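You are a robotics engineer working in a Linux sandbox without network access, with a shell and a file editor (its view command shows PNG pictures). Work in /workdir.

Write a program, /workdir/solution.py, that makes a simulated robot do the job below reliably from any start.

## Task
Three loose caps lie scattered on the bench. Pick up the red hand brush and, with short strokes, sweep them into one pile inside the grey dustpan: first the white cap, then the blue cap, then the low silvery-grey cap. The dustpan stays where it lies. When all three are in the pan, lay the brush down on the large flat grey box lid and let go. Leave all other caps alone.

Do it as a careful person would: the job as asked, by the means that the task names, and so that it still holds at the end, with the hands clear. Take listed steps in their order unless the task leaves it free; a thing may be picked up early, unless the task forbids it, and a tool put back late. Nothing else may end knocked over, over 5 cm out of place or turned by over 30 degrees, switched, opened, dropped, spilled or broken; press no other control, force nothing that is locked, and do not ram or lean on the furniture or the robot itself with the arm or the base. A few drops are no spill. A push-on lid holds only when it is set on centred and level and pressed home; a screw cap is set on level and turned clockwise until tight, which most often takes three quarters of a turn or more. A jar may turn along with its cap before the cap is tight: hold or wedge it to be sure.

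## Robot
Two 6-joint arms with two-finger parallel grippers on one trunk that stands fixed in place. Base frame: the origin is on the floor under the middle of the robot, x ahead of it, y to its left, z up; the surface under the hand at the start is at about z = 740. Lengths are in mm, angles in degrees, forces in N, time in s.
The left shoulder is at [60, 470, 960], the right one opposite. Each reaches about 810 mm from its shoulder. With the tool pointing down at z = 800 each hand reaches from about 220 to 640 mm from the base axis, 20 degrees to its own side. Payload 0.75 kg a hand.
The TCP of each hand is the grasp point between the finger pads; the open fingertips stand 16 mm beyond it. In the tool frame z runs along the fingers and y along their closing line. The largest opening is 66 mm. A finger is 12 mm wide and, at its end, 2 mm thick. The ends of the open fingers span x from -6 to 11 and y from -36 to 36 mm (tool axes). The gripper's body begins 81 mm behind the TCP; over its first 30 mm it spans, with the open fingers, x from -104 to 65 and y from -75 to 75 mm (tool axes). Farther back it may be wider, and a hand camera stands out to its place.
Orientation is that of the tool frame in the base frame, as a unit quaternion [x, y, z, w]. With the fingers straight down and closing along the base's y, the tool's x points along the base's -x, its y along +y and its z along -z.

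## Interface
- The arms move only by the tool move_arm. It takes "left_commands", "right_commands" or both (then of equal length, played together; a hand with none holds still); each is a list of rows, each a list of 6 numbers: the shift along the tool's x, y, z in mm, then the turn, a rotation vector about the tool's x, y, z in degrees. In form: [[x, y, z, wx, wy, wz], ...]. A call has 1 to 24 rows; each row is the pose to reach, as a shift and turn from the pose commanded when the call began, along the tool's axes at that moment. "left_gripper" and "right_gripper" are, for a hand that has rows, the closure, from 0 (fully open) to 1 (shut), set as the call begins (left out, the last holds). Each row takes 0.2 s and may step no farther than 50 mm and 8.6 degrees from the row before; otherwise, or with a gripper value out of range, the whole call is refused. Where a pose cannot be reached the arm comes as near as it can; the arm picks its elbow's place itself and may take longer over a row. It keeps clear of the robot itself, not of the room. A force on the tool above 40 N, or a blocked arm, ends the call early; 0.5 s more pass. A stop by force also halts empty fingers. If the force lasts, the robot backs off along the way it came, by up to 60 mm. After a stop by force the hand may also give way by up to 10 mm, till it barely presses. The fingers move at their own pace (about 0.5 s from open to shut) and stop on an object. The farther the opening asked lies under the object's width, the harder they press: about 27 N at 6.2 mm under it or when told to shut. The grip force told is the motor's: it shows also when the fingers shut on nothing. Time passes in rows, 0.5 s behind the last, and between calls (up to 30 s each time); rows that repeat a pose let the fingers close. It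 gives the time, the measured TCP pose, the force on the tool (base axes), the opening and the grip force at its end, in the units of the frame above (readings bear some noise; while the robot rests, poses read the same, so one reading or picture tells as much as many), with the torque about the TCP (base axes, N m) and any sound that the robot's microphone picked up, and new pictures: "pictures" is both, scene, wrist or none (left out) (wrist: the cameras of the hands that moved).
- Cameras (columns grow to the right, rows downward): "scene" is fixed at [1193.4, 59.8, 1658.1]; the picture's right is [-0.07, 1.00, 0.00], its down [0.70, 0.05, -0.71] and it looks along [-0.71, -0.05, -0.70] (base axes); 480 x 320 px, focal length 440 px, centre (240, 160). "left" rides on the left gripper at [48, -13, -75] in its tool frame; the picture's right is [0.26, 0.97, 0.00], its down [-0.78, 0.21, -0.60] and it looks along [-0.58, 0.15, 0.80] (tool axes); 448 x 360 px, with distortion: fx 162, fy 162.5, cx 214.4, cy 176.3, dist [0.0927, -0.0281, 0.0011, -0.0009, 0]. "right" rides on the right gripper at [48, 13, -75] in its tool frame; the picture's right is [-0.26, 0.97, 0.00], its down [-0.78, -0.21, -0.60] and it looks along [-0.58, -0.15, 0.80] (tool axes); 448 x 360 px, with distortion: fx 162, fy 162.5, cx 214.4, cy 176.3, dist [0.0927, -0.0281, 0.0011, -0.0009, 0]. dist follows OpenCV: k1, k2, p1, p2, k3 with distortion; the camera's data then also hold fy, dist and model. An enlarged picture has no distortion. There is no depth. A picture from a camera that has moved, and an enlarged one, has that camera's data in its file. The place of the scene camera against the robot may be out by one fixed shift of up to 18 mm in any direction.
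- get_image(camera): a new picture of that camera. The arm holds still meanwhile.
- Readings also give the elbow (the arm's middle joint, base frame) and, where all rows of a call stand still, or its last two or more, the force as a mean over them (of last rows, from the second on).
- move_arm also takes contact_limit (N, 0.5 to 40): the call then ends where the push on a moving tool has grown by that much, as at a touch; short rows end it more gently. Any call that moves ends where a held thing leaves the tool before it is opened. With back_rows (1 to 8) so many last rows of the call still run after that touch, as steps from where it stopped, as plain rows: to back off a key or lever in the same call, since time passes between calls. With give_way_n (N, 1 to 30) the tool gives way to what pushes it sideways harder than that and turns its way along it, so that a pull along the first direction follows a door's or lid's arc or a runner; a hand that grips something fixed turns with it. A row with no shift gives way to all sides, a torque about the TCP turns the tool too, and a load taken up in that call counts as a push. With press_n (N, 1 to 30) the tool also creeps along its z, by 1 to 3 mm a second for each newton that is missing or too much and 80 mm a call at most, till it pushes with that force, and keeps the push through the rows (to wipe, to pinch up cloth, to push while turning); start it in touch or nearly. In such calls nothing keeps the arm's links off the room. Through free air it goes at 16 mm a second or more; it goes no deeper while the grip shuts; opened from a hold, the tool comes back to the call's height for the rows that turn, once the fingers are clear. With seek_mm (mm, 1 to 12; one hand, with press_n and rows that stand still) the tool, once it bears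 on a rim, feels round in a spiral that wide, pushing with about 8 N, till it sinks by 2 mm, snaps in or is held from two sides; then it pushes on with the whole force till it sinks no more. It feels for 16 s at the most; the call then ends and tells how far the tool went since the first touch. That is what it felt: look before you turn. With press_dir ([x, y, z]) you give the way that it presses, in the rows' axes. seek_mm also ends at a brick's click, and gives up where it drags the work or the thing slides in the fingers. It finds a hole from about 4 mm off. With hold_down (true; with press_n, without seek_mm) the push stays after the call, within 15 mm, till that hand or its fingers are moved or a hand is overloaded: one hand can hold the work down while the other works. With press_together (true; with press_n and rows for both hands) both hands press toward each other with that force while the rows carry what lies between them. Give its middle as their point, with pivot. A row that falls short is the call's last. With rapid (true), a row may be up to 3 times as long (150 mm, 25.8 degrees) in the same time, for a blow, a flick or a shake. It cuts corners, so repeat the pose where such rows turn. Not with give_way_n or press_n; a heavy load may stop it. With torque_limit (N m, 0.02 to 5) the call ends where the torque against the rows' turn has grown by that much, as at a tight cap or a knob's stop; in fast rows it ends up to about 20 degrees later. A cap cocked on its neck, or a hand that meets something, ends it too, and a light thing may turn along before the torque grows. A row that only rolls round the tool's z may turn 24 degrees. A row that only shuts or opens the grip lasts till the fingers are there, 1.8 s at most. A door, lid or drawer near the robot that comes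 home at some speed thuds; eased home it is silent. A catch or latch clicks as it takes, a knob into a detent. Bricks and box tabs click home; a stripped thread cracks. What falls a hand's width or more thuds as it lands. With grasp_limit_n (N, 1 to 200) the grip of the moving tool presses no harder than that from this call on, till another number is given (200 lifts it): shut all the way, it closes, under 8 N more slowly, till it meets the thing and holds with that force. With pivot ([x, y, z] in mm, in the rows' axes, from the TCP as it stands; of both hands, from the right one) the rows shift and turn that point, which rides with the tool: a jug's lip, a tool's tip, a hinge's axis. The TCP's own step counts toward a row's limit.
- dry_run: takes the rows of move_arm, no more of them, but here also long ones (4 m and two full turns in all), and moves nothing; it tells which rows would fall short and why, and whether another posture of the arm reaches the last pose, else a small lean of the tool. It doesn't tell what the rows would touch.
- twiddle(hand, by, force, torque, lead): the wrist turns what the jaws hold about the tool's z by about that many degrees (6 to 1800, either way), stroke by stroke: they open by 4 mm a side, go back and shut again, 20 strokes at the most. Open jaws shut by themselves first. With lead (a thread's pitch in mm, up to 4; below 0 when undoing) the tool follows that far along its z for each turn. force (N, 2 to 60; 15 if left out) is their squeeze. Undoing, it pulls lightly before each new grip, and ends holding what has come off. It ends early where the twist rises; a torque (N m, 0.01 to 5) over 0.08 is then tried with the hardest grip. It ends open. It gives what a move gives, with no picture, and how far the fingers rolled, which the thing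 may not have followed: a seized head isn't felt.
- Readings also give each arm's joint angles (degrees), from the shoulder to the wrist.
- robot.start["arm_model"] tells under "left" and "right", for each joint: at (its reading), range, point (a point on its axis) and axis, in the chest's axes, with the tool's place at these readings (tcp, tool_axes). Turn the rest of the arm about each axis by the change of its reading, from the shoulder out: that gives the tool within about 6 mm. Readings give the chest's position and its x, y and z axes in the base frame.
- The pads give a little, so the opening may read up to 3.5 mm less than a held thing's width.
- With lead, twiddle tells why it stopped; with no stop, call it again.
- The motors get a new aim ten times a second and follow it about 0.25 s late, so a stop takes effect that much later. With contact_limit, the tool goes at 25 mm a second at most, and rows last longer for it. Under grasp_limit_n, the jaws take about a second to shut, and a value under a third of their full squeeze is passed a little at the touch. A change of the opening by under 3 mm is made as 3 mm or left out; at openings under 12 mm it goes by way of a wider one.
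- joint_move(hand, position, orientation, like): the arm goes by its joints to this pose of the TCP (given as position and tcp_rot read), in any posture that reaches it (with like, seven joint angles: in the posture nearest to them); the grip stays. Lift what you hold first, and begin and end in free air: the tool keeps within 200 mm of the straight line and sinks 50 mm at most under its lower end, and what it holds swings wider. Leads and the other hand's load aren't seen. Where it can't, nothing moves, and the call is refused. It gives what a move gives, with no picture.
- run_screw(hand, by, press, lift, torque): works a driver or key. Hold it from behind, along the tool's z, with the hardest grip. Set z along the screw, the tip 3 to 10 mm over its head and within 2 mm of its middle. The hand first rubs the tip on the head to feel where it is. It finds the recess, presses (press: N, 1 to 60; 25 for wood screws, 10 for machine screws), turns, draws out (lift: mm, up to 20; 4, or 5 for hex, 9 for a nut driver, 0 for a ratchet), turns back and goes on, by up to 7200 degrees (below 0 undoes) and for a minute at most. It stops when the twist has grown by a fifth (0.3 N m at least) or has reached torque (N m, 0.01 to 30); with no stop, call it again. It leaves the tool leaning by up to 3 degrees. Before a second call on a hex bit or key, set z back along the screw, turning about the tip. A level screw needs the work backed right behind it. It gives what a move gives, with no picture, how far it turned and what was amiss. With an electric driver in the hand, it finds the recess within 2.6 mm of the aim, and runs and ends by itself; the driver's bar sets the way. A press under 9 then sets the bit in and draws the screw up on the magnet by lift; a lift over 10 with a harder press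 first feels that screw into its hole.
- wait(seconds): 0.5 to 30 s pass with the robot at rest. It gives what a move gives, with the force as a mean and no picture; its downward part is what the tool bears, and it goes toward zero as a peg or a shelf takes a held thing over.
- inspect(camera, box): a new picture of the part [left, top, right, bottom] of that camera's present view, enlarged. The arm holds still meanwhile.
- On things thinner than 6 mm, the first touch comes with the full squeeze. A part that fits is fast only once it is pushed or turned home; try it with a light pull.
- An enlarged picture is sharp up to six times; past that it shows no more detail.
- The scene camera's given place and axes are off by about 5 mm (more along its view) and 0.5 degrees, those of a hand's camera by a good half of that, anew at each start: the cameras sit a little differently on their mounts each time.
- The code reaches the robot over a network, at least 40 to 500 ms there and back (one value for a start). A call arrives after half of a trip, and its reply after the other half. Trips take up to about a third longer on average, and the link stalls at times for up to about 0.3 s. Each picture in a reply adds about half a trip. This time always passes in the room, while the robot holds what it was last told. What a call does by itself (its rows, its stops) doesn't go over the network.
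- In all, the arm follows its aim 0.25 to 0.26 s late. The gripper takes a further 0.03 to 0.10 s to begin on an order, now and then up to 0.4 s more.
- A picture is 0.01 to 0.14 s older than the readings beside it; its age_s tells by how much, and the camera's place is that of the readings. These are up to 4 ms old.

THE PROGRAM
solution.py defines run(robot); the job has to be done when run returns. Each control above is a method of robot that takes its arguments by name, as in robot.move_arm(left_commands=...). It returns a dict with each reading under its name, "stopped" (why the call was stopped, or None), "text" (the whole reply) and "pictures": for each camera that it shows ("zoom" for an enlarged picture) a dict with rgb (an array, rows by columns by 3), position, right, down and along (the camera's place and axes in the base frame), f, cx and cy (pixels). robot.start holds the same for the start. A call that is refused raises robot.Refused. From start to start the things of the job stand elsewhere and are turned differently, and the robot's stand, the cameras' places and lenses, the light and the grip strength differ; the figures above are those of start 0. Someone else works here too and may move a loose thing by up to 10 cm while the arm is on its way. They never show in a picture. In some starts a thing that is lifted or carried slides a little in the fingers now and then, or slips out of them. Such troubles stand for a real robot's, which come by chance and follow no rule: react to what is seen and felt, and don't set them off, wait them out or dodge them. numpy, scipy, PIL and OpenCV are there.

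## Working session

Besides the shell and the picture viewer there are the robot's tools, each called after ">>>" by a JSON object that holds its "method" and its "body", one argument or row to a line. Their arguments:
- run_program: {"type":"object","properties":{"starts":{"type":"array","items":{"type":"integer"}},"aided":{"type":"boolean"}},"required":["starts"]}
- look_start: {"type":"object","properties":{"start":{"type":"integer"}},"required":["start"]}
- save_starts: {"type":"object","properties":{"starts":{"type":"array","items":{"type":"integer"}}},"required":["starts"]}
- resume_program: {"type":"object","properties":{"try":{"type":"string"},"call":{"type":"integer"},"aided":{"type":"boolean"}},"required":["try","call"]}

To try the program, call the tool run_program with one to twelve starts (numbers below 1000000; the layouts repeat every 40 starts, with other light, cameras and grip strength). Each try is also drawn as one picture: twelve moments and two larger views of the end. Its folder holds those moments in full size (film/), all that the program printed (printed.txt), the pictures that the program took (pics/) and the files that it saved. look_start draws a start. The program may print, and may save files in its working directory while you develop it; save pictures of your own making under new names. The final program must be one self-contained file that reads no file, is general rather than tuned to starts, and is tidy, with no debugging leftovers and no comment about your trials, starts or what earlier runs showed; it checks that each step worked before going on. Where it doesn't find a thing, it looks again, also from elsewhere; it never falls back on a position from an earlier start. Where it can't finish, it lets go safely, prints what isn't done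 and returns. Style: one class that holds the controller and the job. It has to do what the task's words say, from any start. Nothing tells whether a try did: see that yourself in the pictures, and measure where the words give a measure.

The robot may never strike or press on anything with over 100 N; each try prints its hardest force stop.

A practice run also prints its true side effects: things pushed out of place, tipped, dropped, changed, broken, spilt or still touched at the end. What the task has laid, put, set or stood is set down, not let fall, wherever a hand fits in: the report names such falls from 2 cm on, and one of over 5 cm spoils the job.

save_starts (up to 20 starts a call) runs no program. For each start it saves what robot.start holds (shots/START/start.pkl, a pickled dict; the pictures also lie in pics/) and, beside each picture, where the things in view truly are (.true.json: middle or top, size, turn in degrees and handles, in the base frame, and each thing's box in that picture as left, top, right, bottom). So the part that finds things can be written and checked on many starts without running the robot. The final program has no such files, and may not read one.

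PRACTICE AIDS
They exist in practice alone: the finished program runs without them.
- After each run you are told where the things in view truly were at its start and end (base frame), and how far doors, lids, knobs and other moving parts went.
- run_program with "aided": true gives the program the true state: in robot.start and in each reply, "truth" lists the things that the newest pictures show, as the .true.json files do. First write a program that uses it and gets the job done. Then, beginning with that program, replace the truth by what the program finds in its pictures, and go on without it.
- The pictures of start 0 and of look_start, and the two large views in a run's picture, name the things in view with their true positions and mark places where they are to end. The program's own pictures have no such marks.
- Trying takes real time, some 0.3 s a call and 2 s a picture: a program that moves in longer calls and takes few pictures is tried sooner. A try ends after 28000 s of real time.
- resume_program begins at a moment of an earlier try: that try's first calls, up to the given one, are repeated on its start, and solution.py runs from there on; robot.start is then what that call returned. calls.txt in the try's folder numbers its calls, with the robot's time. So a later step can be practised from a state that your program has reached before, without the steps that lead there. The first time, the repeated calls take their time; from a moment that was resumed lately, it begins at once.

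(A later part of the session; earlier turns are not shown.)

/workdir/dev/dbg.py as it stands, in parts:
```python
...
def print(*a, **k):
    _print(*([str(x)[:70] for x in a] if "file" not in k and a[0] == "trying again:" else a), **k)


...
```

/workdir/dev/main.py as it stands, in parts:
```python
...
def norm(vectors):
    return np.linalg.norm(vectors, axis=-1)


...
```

```bash
cd /workdir && sed -n 1410,1815p solution.py
```

```text
        return None

    # ---------------------------------------------------------------- handling the brush

    def note_fall(self):
        """The brush is no longer in the hand; the map keeps only a rough idea of where it went."""
        self.note_brush(self.pose(self.holder) @ np.linalg.inv(self.grip), BENCH)
        self.found.discard("brush")

    def note_brush(self, pose, z):
        self.guess("brush", [*pose[:2, 3], z, np.arctan2(pose[1, 0], pose[0, 0]), 0, 0])
        self.holder = None

    def footprint(self):
        """The level frame on the bench or lid under the brush's handle, with x toward its head."""
        *_, z, yaw, _, roll = self.state[SLOT["brush"]]
        z -= min(RESTS, key=lambda rest: abs(rest[2] - roll))[0]
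        x, y, _ = apply(self.pose_of("brush"), (0, 0, HANDLE_HEIGHT))
        return frame([x, y, BENCH if z < BENCH + 9 else z], rot_z(yaw))

    def clasp(self, hand, grip, width, opening=66, force=200, run_in=0):
        """Shut the fingers on the brush where it is at least this wide, from this pose over its footprint."""
        if self.opening(hand) < 60:
            self.set_grip(hand, 66)
        in_place = self.check_brush(hand)
        self.found.discard("brush")
        if not in_place:
            raise InterruptedError("the brush isn't where it was")
        target = self.footprint() @ grip
        ready = target @ frame([0, 0, -run_in])
        self.fly(hand, ready, **{hand + "_gripper": 1 - opening / 66})
        self.move({hand: self.descent(hand, ready) + straight(ready, target, 10, 5)})
        self.set_grip(hand, 0, force)
        if not width - 7 < self.opening(hand) < 42:
            self.set_grip(hand, 66)
            raise InterruptedError("the grip missed the brush")
        return target

    def take(self, hand, grip):
        """Pick the standing brush up: with the left hand by its handle, with the right by its head."""
        target = self.clasp(hand, raised(eased(hand, grip), 3), WIDTH[hand])
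        if self.opening(hand) < WIDTH[hand] - 0.8:  # the brush lies behind the pads, where it can roll
            self.set_grip(hand, WIDTH[hand] + 18)
            self.move({hand: [raised(target, 6)]})
            self.set_grip(hand, 0)
        self.holder, self.grip, self.seats = hand, grip, [(0, 0)]
        if grip[2, 1]:  # the brush follows a sideways lean of the pads by half
            self.grip = frame(grip[:3, 3], rot_x(-np.arctan(grip[2, 1] / grip[1, 1]) / 2) @ grip[:3, :3])
        self.loosen(hand, 2 * WOBBLE_SPREAD)
        self.move({hand: self.flight(hand, target)})
        if hand == "left":
            self.settle()

    def settle(self):
        """Ease the left hand's grip for a moment, so that the head sinks till the butt rests under the camera."""
        self.set_grip("left", 0, SOFT_GRIP)
        self.play({"left": [self.sent["left"]] * 2}, pictures=True, grasp_limit_n=200, left_gripper=1.0)
        self.seats = []
        self.note_seat(self.view_of("left"))

    def touch_down(self, hand, target):
        """Lower the brush step by step, in a soft grip that lets it swing level, till the bench bears it.

        The hand then stays behind. The right hand also feels the push; the left one's camera sees the head lift.
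        """
        watched = hand == "left"
        height, pitch, lags, forces = 11 + watched * self.seat()[1], 0, [], []
        self.move({hand: self.descent(hand, lifted(hand, target, 2 * height + 8))}, touching=True)
        self.set_grip(hand, 0, SOFT_GRIP)
        while height > -25 and pitch > -2 * DEG:
            pose = lifted(hand, target, height)
            self.move({hand: [pose] * 2}, touching=True, pictures=watched)
            if watched:
                self.seats = []
                self.note_seat(self.view_of(hand))
                pitch = self.seat()[0] - np.arcsin((self.pose(hand) @ np.linalg.inv(self.grip))[2, 0])
            lags.append(self.pose(hand)[2, 3] - pose[2, 3])
            forces.append(self.reply[hand + "_wrist_force"][2])
            if pitch < 3 * DEG and lags[-1] - min(lags[0], 0) > (4.5 if lags[-1] > lags[-2:][0] + 3 else 9):
                break
            if not watched and forces[-1] > max(np.median(forces), 2) + 5:
                break
            height -= np.clip(140 * pitch, 5, 12)
        if pitch < -2 * DEG:
            self.move({hand: [lifted(hand, self.pose(hand), min(-30 * pitch, 4))]}, touching=True)

    def put(self, pose):
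        """Stand the brush on its bristles in this pose, and let go."""
        hand, target = self.holder, pose @ eased(self.holder, self.grip)
        self.fly(hand, target)
        self.touch_down(hand, target)
        self.let_go(pose, by_head=hand == "right")

    def red_column(self, hand):
        """The column in which the newest picture shows the brush, just beyond the fingertips."""
        weights = (self.view_of(hand).red[70:150] > 0.25).sum(0) + 1e-6
        return np.average(np.arange(len(weights)), weights=weights)

    def let_go(self, pose, opening=66, run_out=0, by_head=False):
        """Open the fingers on the brush, which stands in this pose, and lift the hand off it.

        If the head follows a finger as it opens, the brush is toppling; that finger pushes it back upright.
        """
        hand, width = self.holder, self.opening(self.holder)
        self.relax(hand)
        self.note_brush(pose, pose[2, 3])
        held = self.red_column(hand)
        for pushes_left in (3, 2, 1, 0):
            self.set_grip(hand, width + 5)
            self.set_grip(hand, opening, pictures=by_head)
            lean = self.red_column(hand) - held if by_head else 0
            if abs(lean) < TOPPLING or not pushes_left:
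                break
            self.move({hand: [self.pose(hand) @ frame([0, -5 * np.sign(lean), 0])] * 2}, touching=True)
        if run_out:
            self.move({hand: [self.pose(hand) @ frame([0, 0, -run_out])]})
        self.move({hand: self.flight(hand, self.pose(hand))})
        self.found.add("brush")

    def get_brush(self, hand):
        """Bring the brush into this hand for sweeping, well seated."""
        if self.holder == "left" and self.seat()[0] < -4 * DEG:
            self.settle()
        if self.holder == hand == "left" and (self.seat()[1] > MOST_SLIDE or abs(self.seat()[0]) > 12 * DEG):
            self.put_aside()
        for _ in range(5):
            if self.holder == hand and self.grip is GRIP[hand]:
                return
            if not self.holder:
                self.stand_brush()
            if not self.holder and self.can_take(hand, GRIP[hand]):
                self.take(hand, GRIP[hand])
            else:
                self.hand_to(hand, [GRIP[hand]])
        raise InterruptedError(f"the brush didn't come into the {hand} hand")

    def put_aside(self):
        brush = self.pose(self.holder) @ np.linalg.inv(self.grip)
        spot = self.free_spot([(self.holder, self.grip)], brush)
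        if spot is not None:
            self.put(spot)

    def can_take(self, hand, grip, opening=66):
        brush, body = self.footprint(), body_points(grip, opening)[-6:]
        points = apply(brush, body[:, :3])
        room = self.terrain().room[level_at(points[:, 2]), cells_at(points)] - body[:, 3]
        return room.min() > 0 and well_within_reach(hand, brush, grip, 5)

    def stand_brush(self):
        """Make sure that the brush is on the map and stands on its bristles."""
        rolled = False
        for _ in range(7):
            if not self.known("brush"):
                self.find_brush()
            roll = self.state[SLOT["brush"]][5]
            if not roll:
                return
            rolled = roll != np.pi and not rolled and self.roll_over(np.sign(roll))
            if not rolled:
                self.hang_and_lay()
        raise RuntimeError("the brush doesn't stay on its bristles")

    def roll_over(self, side):
        """Roll the brush from its side onto its back where it lies, if a hand has room for that."""
        for along, tilt, hand, facing in product((-80, -112), (0, 15, -15), SIDE, (1, -1)):
            grips = rolling(along, side, facing, tilt * DEG)
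            path = [self.footprint() @ grip for grip in grips]
            turns = np.ptp([inverse(hand, pose) for pose in path], axis=0)
            if turns.max() < 150 * DEG and all(self.can_take(hand, grip, 44) for grip in grips[::7]):
                self.clasp(hand, grips[0], WIDTH["left"], opening=44, run_in=25)
                self.holder, self.grip = hand, pinch(along, HANDLE_HEIGHT, facing, tilt * DEG, -side * 135 * DEG)
                try:
                    self.move({hand: path}, touching=True)
                finally:
                    if self.holder:
                        self.let_go(self.footprint(), 44, run_out=30)
                self.found.discard("brush")
                return True
        return False

    def plan_laying(self):
        """A hand, its pinch on the lying brush's handle and on the hanging brush, a spot, and the way down to it."""
        roll = self.state[SLOT["brush"]][5]
        side, flip = round(np.sin(roll)), -1 if roll else 1
        z, height, last_tilt = (15, 22, 20) if side else (13 if roll else HANDLE_HEIGHT - 3, HANDLE_HEIGHT + 4, 45)
        near = self.footprint() @ frame([0, 0, 0], rot_z(np.pi * (flip < 0)))
        for lean, along, hand, facing in product((0, 25, -25, 40, -40), (-112, -80, -128), SIDE, (1, -1)):
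            grips = [pinch(along, z + abs(lean) / 7, facing, tilt * DEG, lean * DEG)
                     for tilt in (0, 20, 35, 48, -20, -35, -50)]
            grip = next((grip for grip in grips if self.can_take(hand, grip, 34)), None)
            if grip is None:
                continue
            arc = [(rot_y(pitch) @ [along - TUFT_TIP, 0, height], tilt)
                   for pitch, tilt in np.linspace((68, 45), (0, last_tilt), 16) * DEG]
            laying = [pinch(TUFT_TIP + at[0], at[2], flip * facing, tilt) for at, tilt in arc]
            uses = [rolling(-80, -side, f, 0)[::7] for f in (1, -1)] if side else [[GRIP[hand]], [HEAD_GRIPS[0]]]
            for use in uses:
                spot = self.free_spot([(hand, pose) for pose in laying[::15] + use], near, 80 if side else 40)
                if spot is not None:
                    return Record(hand=hand, grip=grip, hanging=pinch(along, HANDLE_HEIGHT, flip * facing, 90 * DEG),
                                  upright=pinch(along, z, facing, 0), spot=spot, opening=44 if side else 66,
                                  path=[spot @ pose for pose in laying])
        raise RuntimeError("no hand reaches the brush")

    def hang_and_lay(self):
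        """Lift the brush by its handle, so that it hangs, and lay it down where there is room.

        From its back or its bristles it comes onto its bristles, from its side onto the other side.
        """
        plan = self.plan_laying()
        hand = plan.hand
        start = self.clasp(hand, plan.grip, WIDTH["left"], 44, SOFT_GRIP, run_in=25 * abs(plan.grip[2, 1]))
        self.holder, self.grip = hand, plan.hanging
        upright = self.footprint() @ plan.upright

        def carry():
            reach = np.clip(norm(wrist(hand, start)), 380, 480)
            self.move({hand: self.flight(hand, with_wrist(hand, upright, reach, 0))})
            self.set_grip(hand, 0)
            self.fly(hand, plan.path[0])
            self.move({hand: self.descent(hand, plan.path[0]) + plan.path}, touching=True)
            self.let_go(plan.spot, plan.opening)

        self.persist(carry, lambda: not self.holder, 4)
        self.found.discard("brush")

    def hand_to(self, hand, grips):
        """Stand the brush where this hand can take it by one of these grips."""
        if self.holder:
            brush, givers = self.pose(self.holder) @ np.linalg.inv(self.grip), [(self.holder, self.grip)]
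        else:
            brush, givers = self.pose_of("brush"), [("left", GRIP["left"]), *(("right", grip) for grip in HEAD_GRIPS)]
            givers = [giver for giver in givers if self.can_take(*giver)]
        for giver, grip in product(givers[:6], grips[:6]):
            spot = self.free_spot([giver, (hand, grip)], brush)
            if spot is not None:
                if not self.holder:
                    self.take(*giver)
                self.put(spot)
                return
        if self.holder:
            raise RuntimeError(f"the brush can't be brought within reach of the {hand} hand")
        self.hang_and_lay()

    def lid_spot(self, grip):
        """The pose nearest the lid's middle in which the right hand can stand the brush by this grip."""
        lid, options = self.pose_of("lid"), []
        for x, y, heading in product(range(-60, 61, 15), range(-45, 46, 15), np.arange(0, 360, 15) * DEG):
            pose = frame([x, y, LID_HEIGHT], rot_z(heading))
            margin = (LID_HALF - abs(apply(pose, [(-142, 0, 0), (-25, 0, 0), (142, 0, 0)])[:, :2])).min(1)
            if margin[1:].min() > 8:
                options.append((np.hypot(x, y) + 0.6 * max(0, 20 - margin[0]), lid @ pose))
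        for _, pose in sorted(options, key=lambda option: option[0]):
            if well_within_reach("right", pose, grip, 8):
                return pose
        return None

    def find_lid(self):
        points, tried = list(product(np.linspace(-159, 159, 4), (-119, 0, 119), [LID_HEIGHT + 3])), []
        for _ in range(3):
            view = self.look("right", apply(self.pose_of("lid"), points), tried=tried)
            if view is not None and view.seen["lid"]:
                return
        self.found.discard("lid")
        self.survey()

    def lay_brush(self):
        """One step toward having the brush on the lid; sets laid once it is seen there."""
        if self.holder == "right" and self.lid_spot(self.grip) is not None:
            self.put(self.lid_spot(self.grip))
            return
        if not self.holder:
            if not self.known("brush") or local(self.pose_of("lid"), self.spot_of("brush"))[2] > 9:
                self.laid = self.brush_on_lid()
                if self.laid:
                    return
            self.stand_brush()
            self.find_lid()
            grips = [grip for grip in HEAD_GRIPS if self.can_take("right", grip)][:10]
            prices = [np.inf if spot is None else 3 * rank + norm((spot[:3, 3] - self.spot_of("lid"))[:2])
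                      for rank, spot in enumerate(map(self.lid_spot, grips))]
            if np.isfinite(prices).any():
                self.take("right", grips[np.argmin(prices)])
                return
        self.hand_to("right", [grip for grip in HEAD_GRIPS if self.lid_spot(grip) is not None])

    def brush_on_lid(self):
        self.find_brush()
        self.find_lid()
        points = local(self.pose_of("lid"), apply(self.pose_of("brush"), [(-25, 0, 57), (125, 0, 57)]))
        return bool((abs(points[:, :2]) < LID_HALF).all())

    # ---------------------------------------------------------------- sweeping

    def stroke_pose(self, name, stroke, at, seat=(0, 0)):
        """The tool's pose when a stroke has carried the cap this far."""
        cap, (pitch, slide) = stroke.start * [1, 1, 0] + at * way(stroke.direction), seat
        brush = shifted(brush_at_cap(stroke.direction, stroke.hold, CAPS[name]), cap)
        tip = apply(brush, (TUFT_TIP, 0, 0))
        floor = 3.0 * (self.in_pan(apply(brush, (stroke.hold[1], 0, 0)), 10) or self.edge_room(tip) < 0)
        return raised(tipped(brush @ self.grip, -pitch), HOVER + floor + slide)

    def sweep_stroke(self, name, stroke):
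        """One stroke. The lip catches a slow cap, so the cap is set before it and then flicked over."""
        hand, length, flick = self.holder, stroke.length, stroke.mounts and stroke.gap < LIP_GAP + 10
        if stroke.mounts:
            slant = np.cos(stroke.direction - self.state[SLOT["pan"]][3])
            length = stroke.gap + FLICK_TO / slant if flick else stroke.gap - LIP_GAP
        self.fly(hand, self.stroke_pose(name, stroke, -stroke.run_up, self.seat()), pictures=True)
        self.note_seat(self.view_of(hand))
        if self.seat()[1] > MOST_SLIDE + 3:
            return
        steps = np.linspace(-stroke.run_up, length + 7 * stroke.drags, int(np.ceil((length + stroke.run_up) / 22)) + 1)
        push = [self.stroke_pose(name, stroke, at, self.seat()) for at in steps]
        back = raised(self.stroke_pose(name, stroke, length - 10 * (not stroke.drags), self.seat()), 4)
        if shoulder_load(hand, back, self.grip) > STALL_LOAD - 0.1:  # back off without raising the shoulder
            back = with_wrist(hand, back, norm(wrist(hand, push[-1])), wrist(hand, push[-1])[2])
        if flick:
            self.move({hand: self.descent(hand, push[0])}, touching=True)
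        self.guess(name, [*(stroke.start + length * way(stroke.direction)), 0, 0, 0])
        self.stroke = stroke
        if flick:
            self.move({hand: push[-1:]}, touching=True, rapid=True)
        else:
            self.move({hand: self.descent(hand, push[0]) + push + [push[-1], back]}, touching=True)

    def sweep_step(self):
        """Look at the next cap and give it one stroke; it counts as swept while it is seen in the pile."""
        name = next(name for name in CAPS if name not in self.swept)
        margin = {"left": np.inf, None: 55, "right": 0}[self.holder]
        hand = "right" if self.for_right_hand(name, 0 if "left" in self.stuck else margin) else "left"
        hand = "left" if "right" in self.stuck else hand
        self.get_brush(hand)
        self.find_cap(name)
        if self.pan_age > 5:
            self.find_pan("left")
            self.find_cap(name)
        if self.stroke:
            self.learn(self.stroke, self.spot_of(name))
        self.stroke = None
        if hand == "right" and not self.for_right_hand(name, 0):
            return
        self.get_brush(hand)
        stroke = self.next_stroke(name)
        if stroke:
            self.stuck.clear()
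            self.sweep_stroke(name, stroke)
        elif np.isfinite(self.pile_price(self.spot_of(name))):
            self.swept = [cap for cap in self.swept if self.in_pan(self.spot_of(cap), PAN_LIP)] + [name]
            self.slack = 0
        elif hand == "left" and not self.for_right_hand(name, 0) and self.slack < 6:
            self.slack, self.route, self.pan_age = self.slack + 3, None, np.inf
            for other in [cap for cap in CAPS if cap not in (name, *self.swept)]:
                self.find_cap(other)
        else:
            self.stuck.add(hand)
            if len(self.stuck) > self.for_right_hand(name, 0):
                raise RuntimeError(f"the brush can't take the {name} cap to the pan's mouth")

    def for_right_hand(self, name, margin):
        cap = self.spot_of(name)
        return from_shoulder("left", cap) > EASY_SWEEP + margin and from_shoulder("right", cap) < EASY_SWEEP + 30

    # ---------------------------------------------------------------- the job

    def persist(self, step, done, tries):
        """Repeat a step till done; a step that was interrupted is taken up from the state it left."""
        mishaps = 0
        for _ in range(tries):
            try:
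                step()
                mishaps = max(0, mishaps - 1)
            except InterruptedError as mishap:
                print("trying again:", mishap)
                mishaps += 1
                if mishaps > 8:
                    break
            if done():
                return
        raise RuntimeError("too many tries")

    def withdraw(self):
        """Set down the brush if a hand still has it, and take both hands away."""
        if self.holder:
            self.put_aside()
        for hand in SIDE:
            self.rest(hand)

    def work(self):
        try:
            self.persist(self.survey, lambda: len(self.found) >= len(EDGES) + len(CAPS), 2)
            for count in range(len(CAPS)):
                self.persist(self.sweep_step, lambda: len(self.swept) > count, 60)
            self.persist(self.lay_brush, lambda: self.laid, 14)
        except (RuntimeError, ValueError, self.robot.Refused) as trouble:
            undone = [f"the {name} cap isn't in the pan" for name in CAPS if name not in self.swept]
            print(f"stopping: {trouble}; not done:", ", ".join(undone + ["the brush isn't on the lid"]))
        for _ in range(3):
            try:
                return self.withdraw()
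            except (InterruptedError, self.robot.Refused) as trouble:
                print("the hands haven't withdrawn yet:", trouble)


def run(robot):
    Sweeper(robot).work()
```

>>> {"method": "run_program", "body": {
  "starts": [1000,1001,1002,1003,1004,1005,1006,1007,1008,1009,1010,1011],
  "aided": false
}}

```text
start 1000: the program ran to its end; ended at 448 s after 133 calls; force stops 0; side effects: none; picture: runs/090_start1000/film.png
truly, at the start (base frame, mm): hand brush middle [349.0, -351.0, 779.0], turned -46.0 degrees; ribbed cap middle [607.0, -54.0, 753.0], turned -121.0 degrees; dustpan middle [494.0, 318.0, 772.0], turned -87.0 degrees; ribbed cap middle [436.0, -46.0, 753.0], turned 19.0 degrees; short-shot cap middle [331.0, 56.0, 748.0], turned 116.0 degrees; packing box lid middle [620.0, -324.0, 749.0], turned 85.0 degrees; left bench drawer middle [383.0, 100.0, 616.0], slid to 0.0 (shut 0.0, open 360.0)
truly, at the end (base frame, mm): hand brush middle [620.0, -314.0, 797.0], turned 100.0 degrees; ribbed cap middle [493.0, 300.0, 757.0], turned -121.0 degrees; dustpan middle [492.0, 331.0, 772.0], turned -86.0 degrees; ribbed cap middle [519.0, 249.0, 757.0], turned 28.0 degrees; short-shot cap middle [458.0, 234.0, 753.0], turned 133.0 degrees; packing box lid middle [620.0, -324.0, 749.0], turned 85.0 degrees; marker pen middle [540.0, -700.0, 749.0], turned -70.0 degrees
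truly, parts that move: left bench drawer slides from 0 (shut) to 360 (open) mm: 0 at the start, 0 to 0 on the way, 0 at the end; right bench drawer slides from 0 (shut) to 360 (open) mm: 0 at the start, 0 to 0 on the way, 0 at the end; mould cleaner spray button slides from 0 (shut) to 3 (open) mm: -0 at the start, -0 to -0 on the way, -0 at the end; mould release spray button slides from 0 (shut) to 3 (open) mm: -0 at the start, -0 to -0 on the way, -0 at the end; power off button slides from 0 (shut) to 3 (open) mm: -0 at the start, -0 to -0 on the way, -0 at the end; power on button slides from 0 (shut) to 3 (open) mm: -0 at the start, -0 to -0 on the way, -0 at the end

start 1001: the program ran to its end; ended at 614 s after 164 calls; force stops 0; side effects: none; picture: runs/090_start1001/film.png
truly, at the start (base frame, mm): hand brush middle [344.0, -335.0, 779.0], turned 6.0 degrees; ribbed cap middle [593.0, -17.0, 753.0], turned -41.0 degrees; dustpan middle [631.0, 334.0, 772.0], turned 136.0 degrees; ribbed cap middle [430.0, -25.0, 753.0], turned 61.0 degrees; short-shot cap middle [343.0, 98.0, 748.0], turned 144.0 degrees; packing box lid middle [640.0, -290.0, 749.0], turned -90.0 degrees
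truly, at the end (base frame, mm): hand brush middle [633.0, -290.0, 797.0], turned -119.0 degrees; ribbed cap middle [617.0, 355.0, 757.0], turned -36.0 degrees; dustpan middle [636.0, 329.0, 772.0], turned 136.0 degrees; ribbed cap middle [560.0, 330.0, 757.0], turned 59.0 degrees; short-shot cap middle [570.0, 386.0, 753.0], turned 155.0 degrees; packing box lid middle [640.0, -290.0, 749.0], turned -90.0 degrees; marker pen middle [540.0, -650.0, 749.0], turned -70.0 degrees
truly, parts that move: right bench drawer slides from 0 (shut) to 360 (open) mm: 0 at the start, 0 to 0 on the way, 0 at the end; left bench drawer slides from 0 (shut) to 360 (open) mm: 0 at the start, 0 to 0 on the way, 0 at the end; mould cleaner spray button slides from 0 (shut) to 3 (open) mm: -0 at the start, -0 to -0 on the way, -0 at the end; mould release spray button slides from 0 (shut) to 3 (open) mm: -0 at the start, -0 to -0 on the way, -0 at the end

start 1002: the program ran to its end; ended at 554 s after 169 calls; force stops 0; side effects: none; picture: runs/090_start1002/film.png
truly, at the start (base frame, mm): hand brush middle [279.0, -293.0, 779.0], turned 63.0 degrees; ribbed cap middle [568.0, -47.0, 753.0], turned 175.0 degrees; dustpan middle [627.0, 219.0, 772.0], turned 151.0 degrees; ribbed cap middle [390.0, -55.0, 753.0], turned -3.0 degrees; short-shot cap middle [231.0, 39.0, 748.0], turned -165.0 degrees; packing box lid middle [555.0, -273.0, 749.0], turned -88.0 degrees
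truly, at the end (base frame, mm): hand brush middle [556.0, -271.0, 797.0], turned 108.0 degrees; ribbed cap middle [632.0, 227.0, 757.0], turned -136.0 degrees; dustpan middle [647.0, 212.0, 772.0], turned 153.0 degrees; ribbed cap middle [577.0, 212.0, 757.0], turned 3.0 degrees; short-shot cap middle [582.0, 272.0, 753.0], turned -144.0 degrees; packing box lid middle [555.0, -273.0, 749.0], turned -88.0 degrees; marker pen middle [490.0, -700.0, 749.0], turned -70.0 degrees
truly, parts that move: right bench drawer slides from 0 (shut) to 360 (open) mm: 0 at the start, 0 to 0 on the way, 0 at the end; mould cleaner spray button slides from 0 (shut) to 3 (open) mm: -0 at the start, -0 to -0 on the way, -0 at the end

start 1003: the program ran to its end; ended at 380 s after 129 calls; force stops 0; side effects: none; picture: runs/090_start1003/film.png
truly, at the start (base frame, mm): hand brush middle [240.0, -185.0, 779.0], turned -80.0 degrees; ribbed cap middle [566.0, -104.0, 753.0], turned 4.0 degrees; dustpan middle [425.0, 294.0, 772.0], turned -91.0 degrees; ribbed cap middle [337.0, -46.0, 753.0], turned 156.0 degrees; short-shot cap middle [269.0, 49.0, 748.0], turned -76.0 degrees; packing box lid middle [540.0, -340.0, 749.0], turned -90.0 degrees; mould cleaner spray button middle [800.0, -245.0, 929.0], slid to -0.0 (shut 0.0, open 3.0)
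truly, at the end (base frame, mm): hand brush middle [543.0, -335.0, 797.0], turned 106.0 degrees; ribbed cap middle [416.0, 268.0, 757.0], turned 16.0 degrees; dustpan middle [425.0, 296.0, 772.0], turned -91.0 degrees; ribbed cap middle [456.0, 227.0, 757.0], turned 154.0 degrees; short-shot cap middle [403.0, 206.0, 753.0], turned -84.0 degrees; packing box lid middle [540.0, -340.0, 749.0], turned -90.0 degrees; marker pen middle [440.0, -700.0, 749.0], turned -70.0 degrees; sponge middle [540.0, -690.0, 756.0]
truly, parts that move: mould cleaner spray button slides from 0 (shut) to 3 (open) mm: -0 at the start, -0 to -0 on the way, -0 at the end; mould release spray button slides from 0 (shut) to 3 (open) mm: -0 at the start, -0 to -0 on the way, -0 at the end; rust guard spray button slides from 0 (shut) to 3 (open) mm: -0 at the start, -0 to -0 on the way, -0 at the end

start 1004: the program ran to its end; ended at 945 s after 284 calls; force stops 5, the hardest at 40 N; side effects: none; picture: runs/090_start1004/film.png
truly, at the start (base frame, mm): hand brush middle [379.0, -182.0, 779.0], turned 100.0 degrees; ribbed cap middle [526.0, -41.0, 753.0], turned 153.0 degrees; dustpan middle [573.0, 293.0, 772.0], turned 62.0 degrees; ribbed cap middle [400.0, 10.0, 753.0], turned -90.0 degrees; short-shot cap middle [264.0, 94.0, 748.0], turned 130.0 degrees; packing box lid middle [567.0, -292.0, 749.0], turned 87.0 degrees; left bench drawer middle [333.0, 150.0, 616.0], slid to 0.0 (shut 0.0, open 360.0)
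truly, at the end (base frame, mm): hand brush middle [567.0, -286.0, 797.0], turned 102.0 degrees; ribbed cap middle [583.0, 314.0, 757.0], turned 135.0 degrees; dustpan middle [566.0, 286.0, 772.0], turned 60.0 degrees; ribbed cap middle [642.0, 314.0, 757.0], turned -105.0 degrees; short-shot cap middle [613.0, 364.0, 753.0], turned 92.0 degrees; packing box lid middle [567.0, -292.0, 749.0], turned 87.0 degrees; marker pen middle [490.0, -650.0, 749.0], turned -70.0 degrees; sponge middle [590.0, -640.0, 756.0]
truly, parts that move: left bench drawer slides from 0 (shut) to 360 (open) mm: 0 at the start, 0 to 0 on the way, 0 at the end; right bench drawer slides from 0 (shut) to 360 (open) mm: 0 at the start, 0 to 0 on the way, 0 at the end; mould cleaner spray button slides from 0 (shut) to 3 (open) mm: -0 at the start, -0 to -0 on the way, -0 at the end; mould release spray button slides from 0 (shut) to 3 (open) mm: -0 at the start, -0 to -0 on the way, -0 at the end; rust guard spray button slides from 0 (shut) to 3 (open) mm: -0 at the start, -0 to -0 on the way, -0 at the end
trying again: stopped in row 12 (left hand): the force on the tool passed its limit at 40 N (the readings are from after the stop); the commanded pose is now the measured one
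trying again: stopped in row 13 (left hand): the force on the tool passed its limit at 40 N (the readings are from after the stop); the commanded pose is now the measured one
trying again: stopped in row 12 (left hand): the force on the tool passed its limit at 40 N (the readings are from after the stop); the commanded pose is now the measured one
trying again: stopped in row 13 (left hand): the force on the tool passed its limit at 40 N (the readings are from after the stop); the commanded pose is now the measured one
trying again: stopped in row 12 (left hand): the force on the tool passed its limit at 40 N (the readings are from after the stop); the commanded pose is now the measured one

start 1005: the program ran to its end; ended at 1825 s after 777 calls; force stops 0; side effects: none; picture: runs/090_start1005/film.png
truly, at the start (base frame, mm): hand brush middle [254.0, -257.0, 779.0], turned -87.0 degrees; ribbed cap middle [623.0, -106.0, 753.0], turned 93.0 degrees; dustpan middle [584.0, 315.0, 772.0], turned -33.0 degrees; ribbed cap middle [411.0, 12.0, 753.0], turned 108.0 degrees; short-shot cap middle [247.0, 86.0, 748.0], turned 105.0 degrees; packing box lid middle [480.0, -322.0, 749.0], turned 162.0 degrees; left bench drawer middle [333.0, 150.0, 616.0], slid to 0.0 (shut 0.0, open 360.0)
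truly, at the end (base frame, mm): hand brush middle [474.0, -340.0, 797.0], turned 180.0 degrees; ribbed cap middle [609.0, 285.0, 757.0], turned 104.0 degrees; dustpan middle [583.0, 315.0, 772.0], turned -33.0 degrees; ribbed cap middle [645.0, 352.0, 757.0], turned 92.0 degrees; short-shot cap middle [684.0, 311.0, 753.0], turned 47.0 degrees; packing box lid middle [479.0, -342.0, 749.0], turned 165.0 degrees; marker pen middle [490.0, -650.0, 749.0], turned -70.0 degrees; sponge middle [590.0, -640.0, 756.0]
truly, parts that move: left bench drawer slides from 0 (shut) to 360 (open) mm: 0 at the start, 0 to 0 on the way, 0 at the end; right bench drawer slides from 0 (shut) to 360 (open) mm: 0 at the start, 0 to 0 on the way, 0 at the end; mould cleaner spray button slides from 0 (shut) to 3 (open) mm: -0 at the start, -0 to -0 on the way, -0 at the end
trying again: the brush isn't where it was

start 1006: the program ran to its end; ended at 825 s after 282 calls; force stops 0; side effects: none; picture: runs/090_start1006/film.png
truly, at the start (base frame, mm): hand brush middle [322.0, -199.0, 779.0], turned 41.0 degrees; ribbed cap middle [607.0, 80.0, 753.0], turned -39.0 degrees; dustpan middle [538.0, 385.0, 772.0], turned -23.0 degrees; ribbed cap middle [462.0, 77.0, 753.0], turned -147.0 degrees; short-shot cap middle [256.0, 123.0, 748.0], turned -10.0 degrees; packing box lid middle [597.0, -276.0, 749.0], turned -81.0 degrees
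truly, at the end (base frame, mm): hand brush middle [592.0, -271.0, 797.0], turned 115.0 degrees; ribbed cap middle [571.0, 374.0, 757.0], turned -27.0 degrees; dustpan middle [538.0, 385.0, 772.0], turned -23.0 degrees; ribbed cap middle [611.0, 440.0, 757.0], turned -158.0 degrees; short-shot cap middle [629.0, 386.0, 753.0], turned -7.0 degrees; packing box lid middle [597.0, -276.0, 749.0], turned -81.0 degrees; marker pen middle [540.0, -600.0, 749.0], turned -70.0 degrees
truly, parts that move: right bench drawer slides from 0 (shut) to 360 (open) mm: 0 at the start, 0 to 0 on the way, 0 at the end; mould cleaner spray button slides from 0 (shut) to 3 (open) mm: -0 at the start, -0 to -0 on the way, -0 at the end; mould release spray button slides from 0 (shut) to 3 (open) mm: -0 at the start, -0 to -0 on the way, -0 at the end; power off button slides from 0 (shut) to 3 (open) mm: -0 at the start, -0 to -0 on the way, -0 at the end

start 1007: the program ran to its end; ended at 581 s after 191 calls; force stops 0; side effects: none; picture: runs/090_start1007/film.png
truly, at the start (base frame, mm): hand brush middle [361.0, -276.0, 779.0], turned 88.0 degrees; ribbed cap middle [588.0, -30.0, 753.0], turned 134.0 degrees; dustpan middle [506.0, 302.0, 772.0], turned 2.0 degrees; ribbed cap middle [434.0, 5.0, 753.0], turned 8.0 degrees; short-shot cap middle [346.0, 107.0, 748.0], turned 101.0 degrees; packing box lid middle [603.0, -290.0, 749.0], turned 92.0 degrees
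truly, at the end (base frame, mm): hand brush middle [595.0, -280.0, 797.0], turned 108.0 degrees; ribbed cap middle [522.0, 305.0, 757.0], turned 8.0 degrees; dustpan middle [506.0, 302.0, 772.0], turned 2.0 degrees; ribbed cap middle [542.0, 241.0, 757.0], turned 45.0 degrees; short-shot cap middle [576.0, 286.0, 752.0], turned 113.0 degrees; packing box lid middle [603.0, -290.0, 749.0], turned 92.0 degrees; marker pen middle [540.0, -650.0, 749.0], turned -70.0 degrees
truly, parts that move: left bench drawer slides from 0 (shut) to 360 (open) mm: 0 at the start, 0 to 0 on the way, 0 at the end; right bench drawer slides from 0 (shut) to 360 (open) mm: 0 at the start, 0 to 0 on the way, 0 at the end; mould cleaner spray button slides from 0 (shut) to 3 (open) mm: -0 at the start, -0 to -0 on the way, -0 at the end; mould release spray button slides from 0 (shut) to 3 (open) mm: -0 at the start, -0 to -0 on the way, -0 at the end

start 1008: the program ran to its end; ended at 443 s after 158 calls; force stops 0; side effects: none; picture: runs/090_start1008/film.png
truly, at the start (base frame, mm): hand brush middle [288.0, -254.0, 779.0], turned -80.0 degrees; ribbed cap middle [618.0, 60.0, 753.0], turned -141.0 degrees; dustpan middle [520.0, 330.0, 772.0], turned -120.0 degrees; ribbed cap middle [354.0, 56.0, 753.0], turned -39.0 degrees; short-shot cap middle [249.0, 148.0, 748.0], turned -145.0 degrees; packing box lid middle [537.0, -287.0, 749.0], turned -89.0 degrees
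truly, at the end (base frame, mm): hand brush middle [534.0, -283.0, 797.0], turned 106.0 degrees; ribbed cap middle [505.0, 319.0, 757.0], turned -166.0 degrees; dustpan middle [523.0, 334.0, 772.0], turned -121.0 degrees; ribbed cap middle [489.0, 264.0, 757.0], turned -39.0 degrees; short-shot cap middle [434.0, 281.0, 753.0], turned -146.0 degrees; packing box lid middle [537.0, -287.0, 749.0], turned -89.0 degrees; marker pen middle [440.0, -600.0, 749.0], turned -70.0 degrees; sponge middle [540.0, -590.0, 756.0]
truly, parts that move: mould release spray button slides from 0 (shut) to 3 (open) mm: -0 at the start, -0 to -0 on the way, -0 at the end; mould cleaner spray button slides from 0 (shut) to 3 (open) mm: -0 at the start, -0 to -0 on the way, -0 at the end; power off button slides from 0 (shut) to 3 (open) mm: -0 at the start, -0 to -0 on the way, -0 at the end; rust guard spray button slides from 0 (shut) to 3 (open) mm: -0 at the start, -0 to -0 on the way, -0 at the end

start 1009: the program ran to its end; ended at 546 s after 173 calls; force stops 0; side effects: none; picture: runs/090_start1009/film.png
truly, at the start (base frame, mm): hand brush middle [307.0, -247.0, 779.0], turned 63.0 degrees; ribbed cap middle [596.0, -68.0, 753.0], turned -67.0 degrees; dustpan middle [627.0, 234.0, 772.0], turned 171.0 degrees; ribbed cap middle [411.0, -36.0, 753.0], turned -29.0 degrees; short-shot cap middle [246.0, 30.0, 748.0], turned -53.0 degrees; packing box lid middle [590.0, -340.0, 749.0], turned -90.0 degrees
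truly, at the end (base frame, mm): hand brush middle [584.0, -332.0, 797.0], turned 106.0 degrees; ribbed cap middle [598.0, 232.0, 757.0], turned -61.0 degrees; dustpan middle [630.0, 234.0, 772.0], turned 171.0 degrees; ribbed cap middle [587.0, 154.0, 757.0], turned -56.0 degrees; short-shot cap middle [552.0, 199.0, 752.0], turned -56.0 degrees; packing box lid middle [590.0, -340.0, 749.0], turned -90.0 degrees; marker pen middle [490.0, -700.0, 749.0], turned -70.0 degrees
truly, parts that move: mould cleaner spray button slides from 0 (shut) to 3 (open) mm: -0 at the start, -0 to -0 on the way, -0 at the end; left bench drawer slides from 0 (shut) to 360 (open) mm: 0 at the start, 0 to 0 on the way, 0 at the end; mould release spray button slides from 0 (shut) to 3 (open) mm: -0 at the start, -0 to -0 on the way, -0 at the end; rust guard spray button slides from 0 (shut) to 3 (open) mm: -0 at the start, -0 to -0 on the way, -0 at the end

start 1010: the program ran to its end; ended at 159 s after 54 calls; force stops 0; side effects: none; picture: runs/090_start1010/film.png
truly, at the start (base frame, mm): hand brush middle [436.0, -242.0, 779.0], turned 73.0 degrees; ribbed cap middle [593.0, 33.0, 753.0], turned -36.0 degrees; dustpan middle [640.0, 319.0, 772.0], turned 59.0 degrees; ribbed cap middle [450.0, 10.0, 753.0], turned -90.0 degrees; short-shot cap middle [345.0, 107.0, 748.0], turned 154.0 degrees; packing box lid middle [640.0, -290.0, 749.0], turned -90.0 degrees
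truly, at the end (base frame, mm): hand brush middle [400.0, 329.0, 779.0], turned -60.0 degrees; ribbed cap middle [593.0, 33.0, 753.0], turned -36.0 degrees; dustpan middle [640.0, 319.0, 772.0], turned 59.0 degrees; ribbed cap middle [450.0, 10.0, 753.0], turned -90.0 degrees; short-shot cap middle [345.0, 107.0, 748.0], turned 154.0 degrees; packing box lid middle [640.0, -290.0, 749.0], turned -90.0 degrees; marker pen middle [540.0, -650.0, 749.0], turned -70.0 degrees
truly, parts that move: right bench drawer slides from 0 (shut) to 360 (open) mm: 0 at the start, 0 to 0 on the way, 0 at the end; mould cleaner spray button slides from 0 (shut) to 3 (open) mm: -0 at the start, -0 to -0 on the way, -0 at the end
stopping: the brush can't take the white cap to the pan's mouth; not done: the white cap isn't in the pan, the blue cap isn't in the pan, the grey cap isn't in the pan, the brush isn't on the lid

start 1011: the program ran to its end; ended at 422 s after 134 calls; force stops 0; side effects: none; picture: runs/090_start1011/film.png
truly, at the start (base frame, mm): hand brush middle [297.0, -315.0, 779.0], turned 58.0 degrees; ribbed cap middle [551.0, -90.0, 753.0], turned -48.0 degrees; dustpan middle [575.0, 255.0, 772.0], turned -81.0 degrees; ribbed cap middle [350.0, -40.0, 753.0], turned -90.0 degrees; short-shot cap middle [252.0, 51.0, 748.0], turned 11.0 degrees; packing box lid middle [540.0, -340.0, 749.0], turned -90.0 degrees
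truly, at the end (base frame, mm): hand brush middle [536.0, -332.0, 797.0], turned 106.0 degrees; ribbed cap middle [586.0, 251.0, 757.0], turned -42.0 degrees; dustpan middle [573.0, 271.0, 772.0], turned -81.0 degrees; ribbed cap middle [593.0, 194.0, 757.0], turned -88.0 degrees; short-shot cap middle [538.0, 178.0, 753.0], turned 1.0 degrees; packing box lid middle [540.0, -340.0, 749.0], turned -90.0 degrees; marker pen middle [440.0, -700.0, 749.0], turned -70.0 degrees; sponge middle [540.0, -690.0, 756.0]
truly, parts that move: mould cleaner spray button slides from 0 (shut) to 3 (open) mm: -0 at the start, -0 to -0 on the way, -0 at the end; power off button slides from 0 (shut) to 3 (open) mm: -0 at the start, -0 to -0 on the way, -0 at the end; mould release spray button slides from 0 (shut) to 3 (open) mm: -0 at the start, -0 to -0 on the way, -0 at the end; power on button slides from 0 (shut) to 3 (open) mm: -0 at the start, -0 to -0 on the way, -0 at the end
```

```bash
cd /workdir && cat > dev/judge.py <<'E'
import numpy as np, sys
def judge(s, brush, pan, caps, lid):
    a=np.radians(pan[2]); lip=np.array(pan[:2])+171.5*np.array([np.cos(a),np.sin(a)])
    R=np.array([[-np.cos(a),-np.sin(a)],[np.sin(a),-np.cos(a)]])
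    c=np.array(caps,float); loc=(c-lip)@R.T
    d=[np.linalg.norm(c[i]-c[j])-58 for i,j in((0,1),(0,2),(1,2))]
    print(s,'depth',loc[:,0].round(),'side',loc[:,1].round(),'gaps',np.round(d),'brush off lid middle',round(np.linalg.norm(np.subtract(brush,lid))))
if __name__=='__main__':
  for r in [(1000,(620,-314),(492,331,-86),[(493,300),(519,249),(458,234)],(620,-324)),
  (1001,(633,-290),(636,329,136),[(617,355),(560,330),(570,386)],(640,-290)),
  (1002,(556,-271),(647,212,153),[(632,227),(577,212),(582,272)],(555,-273)),
  (1003,(543,-335),(425,296,-91),[(416,268),(456,227),(403,206)],(540,-340)),
  (1004,(567,-286),(566,286,60),[(583,314),(642,314),(613,364)],(567,-292)),
  (1005,(474,-340),(583,315,-33),[(609,285),(645,352),(684,311)],(479,-342)),
  (1006,(592,-271),(538,385,-23),[(571,374),(611,440),(629,386)],(597,-276)),
  (1007,(595,-280),(506,302,2),[(522,305),(542,241),(576,286)],(603,-290)),
  (1008,(534,-283),(523,334,-121),[(505,319),(489,264),(434,281)],(537,-287)),
  (1009,(584,-332),(630,234,171),[(598,232),(587,154),(552,199)],(590,-340)),
  (1011,(536,-332),(573,271,-81),[(586,251),(593,194),(538,178)],(540,-340))]: judge(*r)
E
python3 dev/judge.py; ls runs/090_start1010 runs/090_start1010/film
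```

```text
1000 depth [141.  88.  77.] side [  1. -21.  41.] gaps [-1. 17.  5.] brush off lid middle 10
1001 depth [140. 116.  84.] side [  6. -52.  -5.] gaps [ 4. -2. -1.] brush off lid middle 7
1002 depth [151. 109.  86.] side [  7. -32.  24.] gaps [-1.  9.  2.] brush off lid middle 2
1003 depth [143. 103.  81.] side [  9. -32.  20.] gaps [-1.  5. -1.] brush off lid middle 6
1004 depth [139. 109.  80.] side [ 1. 52.  2.] gaps [ 1.  0. -0.] brush off lid middle 6
1005 depth [133. 140.  85.] side [ 11. -65. -52.] gaps [18. 21. -1.] brush off lid middle 5
1006 depth [137. 126.  88.] side [ -3. -79. -36.] gaps [19.  1. -1.] brush off lid middle 7
1007 depth [155. 138. 102.] side [-2. 62. 18.] gaps [ 9. -1. -2.] brush off lid middle 13
1008 depth [149.  94.  80.] side [ 8. -7. 49.] gaps [-1. 23. -0.] brush off lid middle 5
1009 depth [140. 142. 100.] side [ -7. -86. -47.] gaps [21. -1. -1.] brush off lid middle 10
1011 depth [150.  92.  85.] side [-10.  -8.  49.] gaps [-1. 29. -1.] brush off lid middle 9
runs/090_start1010:
calls.txt
film
film.png
pics
printed.txt
solution.py

runs/090_start1010/film:
00_0s.png
01_14s.png
02_42s.png
03_54s.png
04_66s.png
05_79s.png
06_85s.png
07_99s.png
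08_113s.png
09_130s.png
10_149s.png
11_159s.png
```

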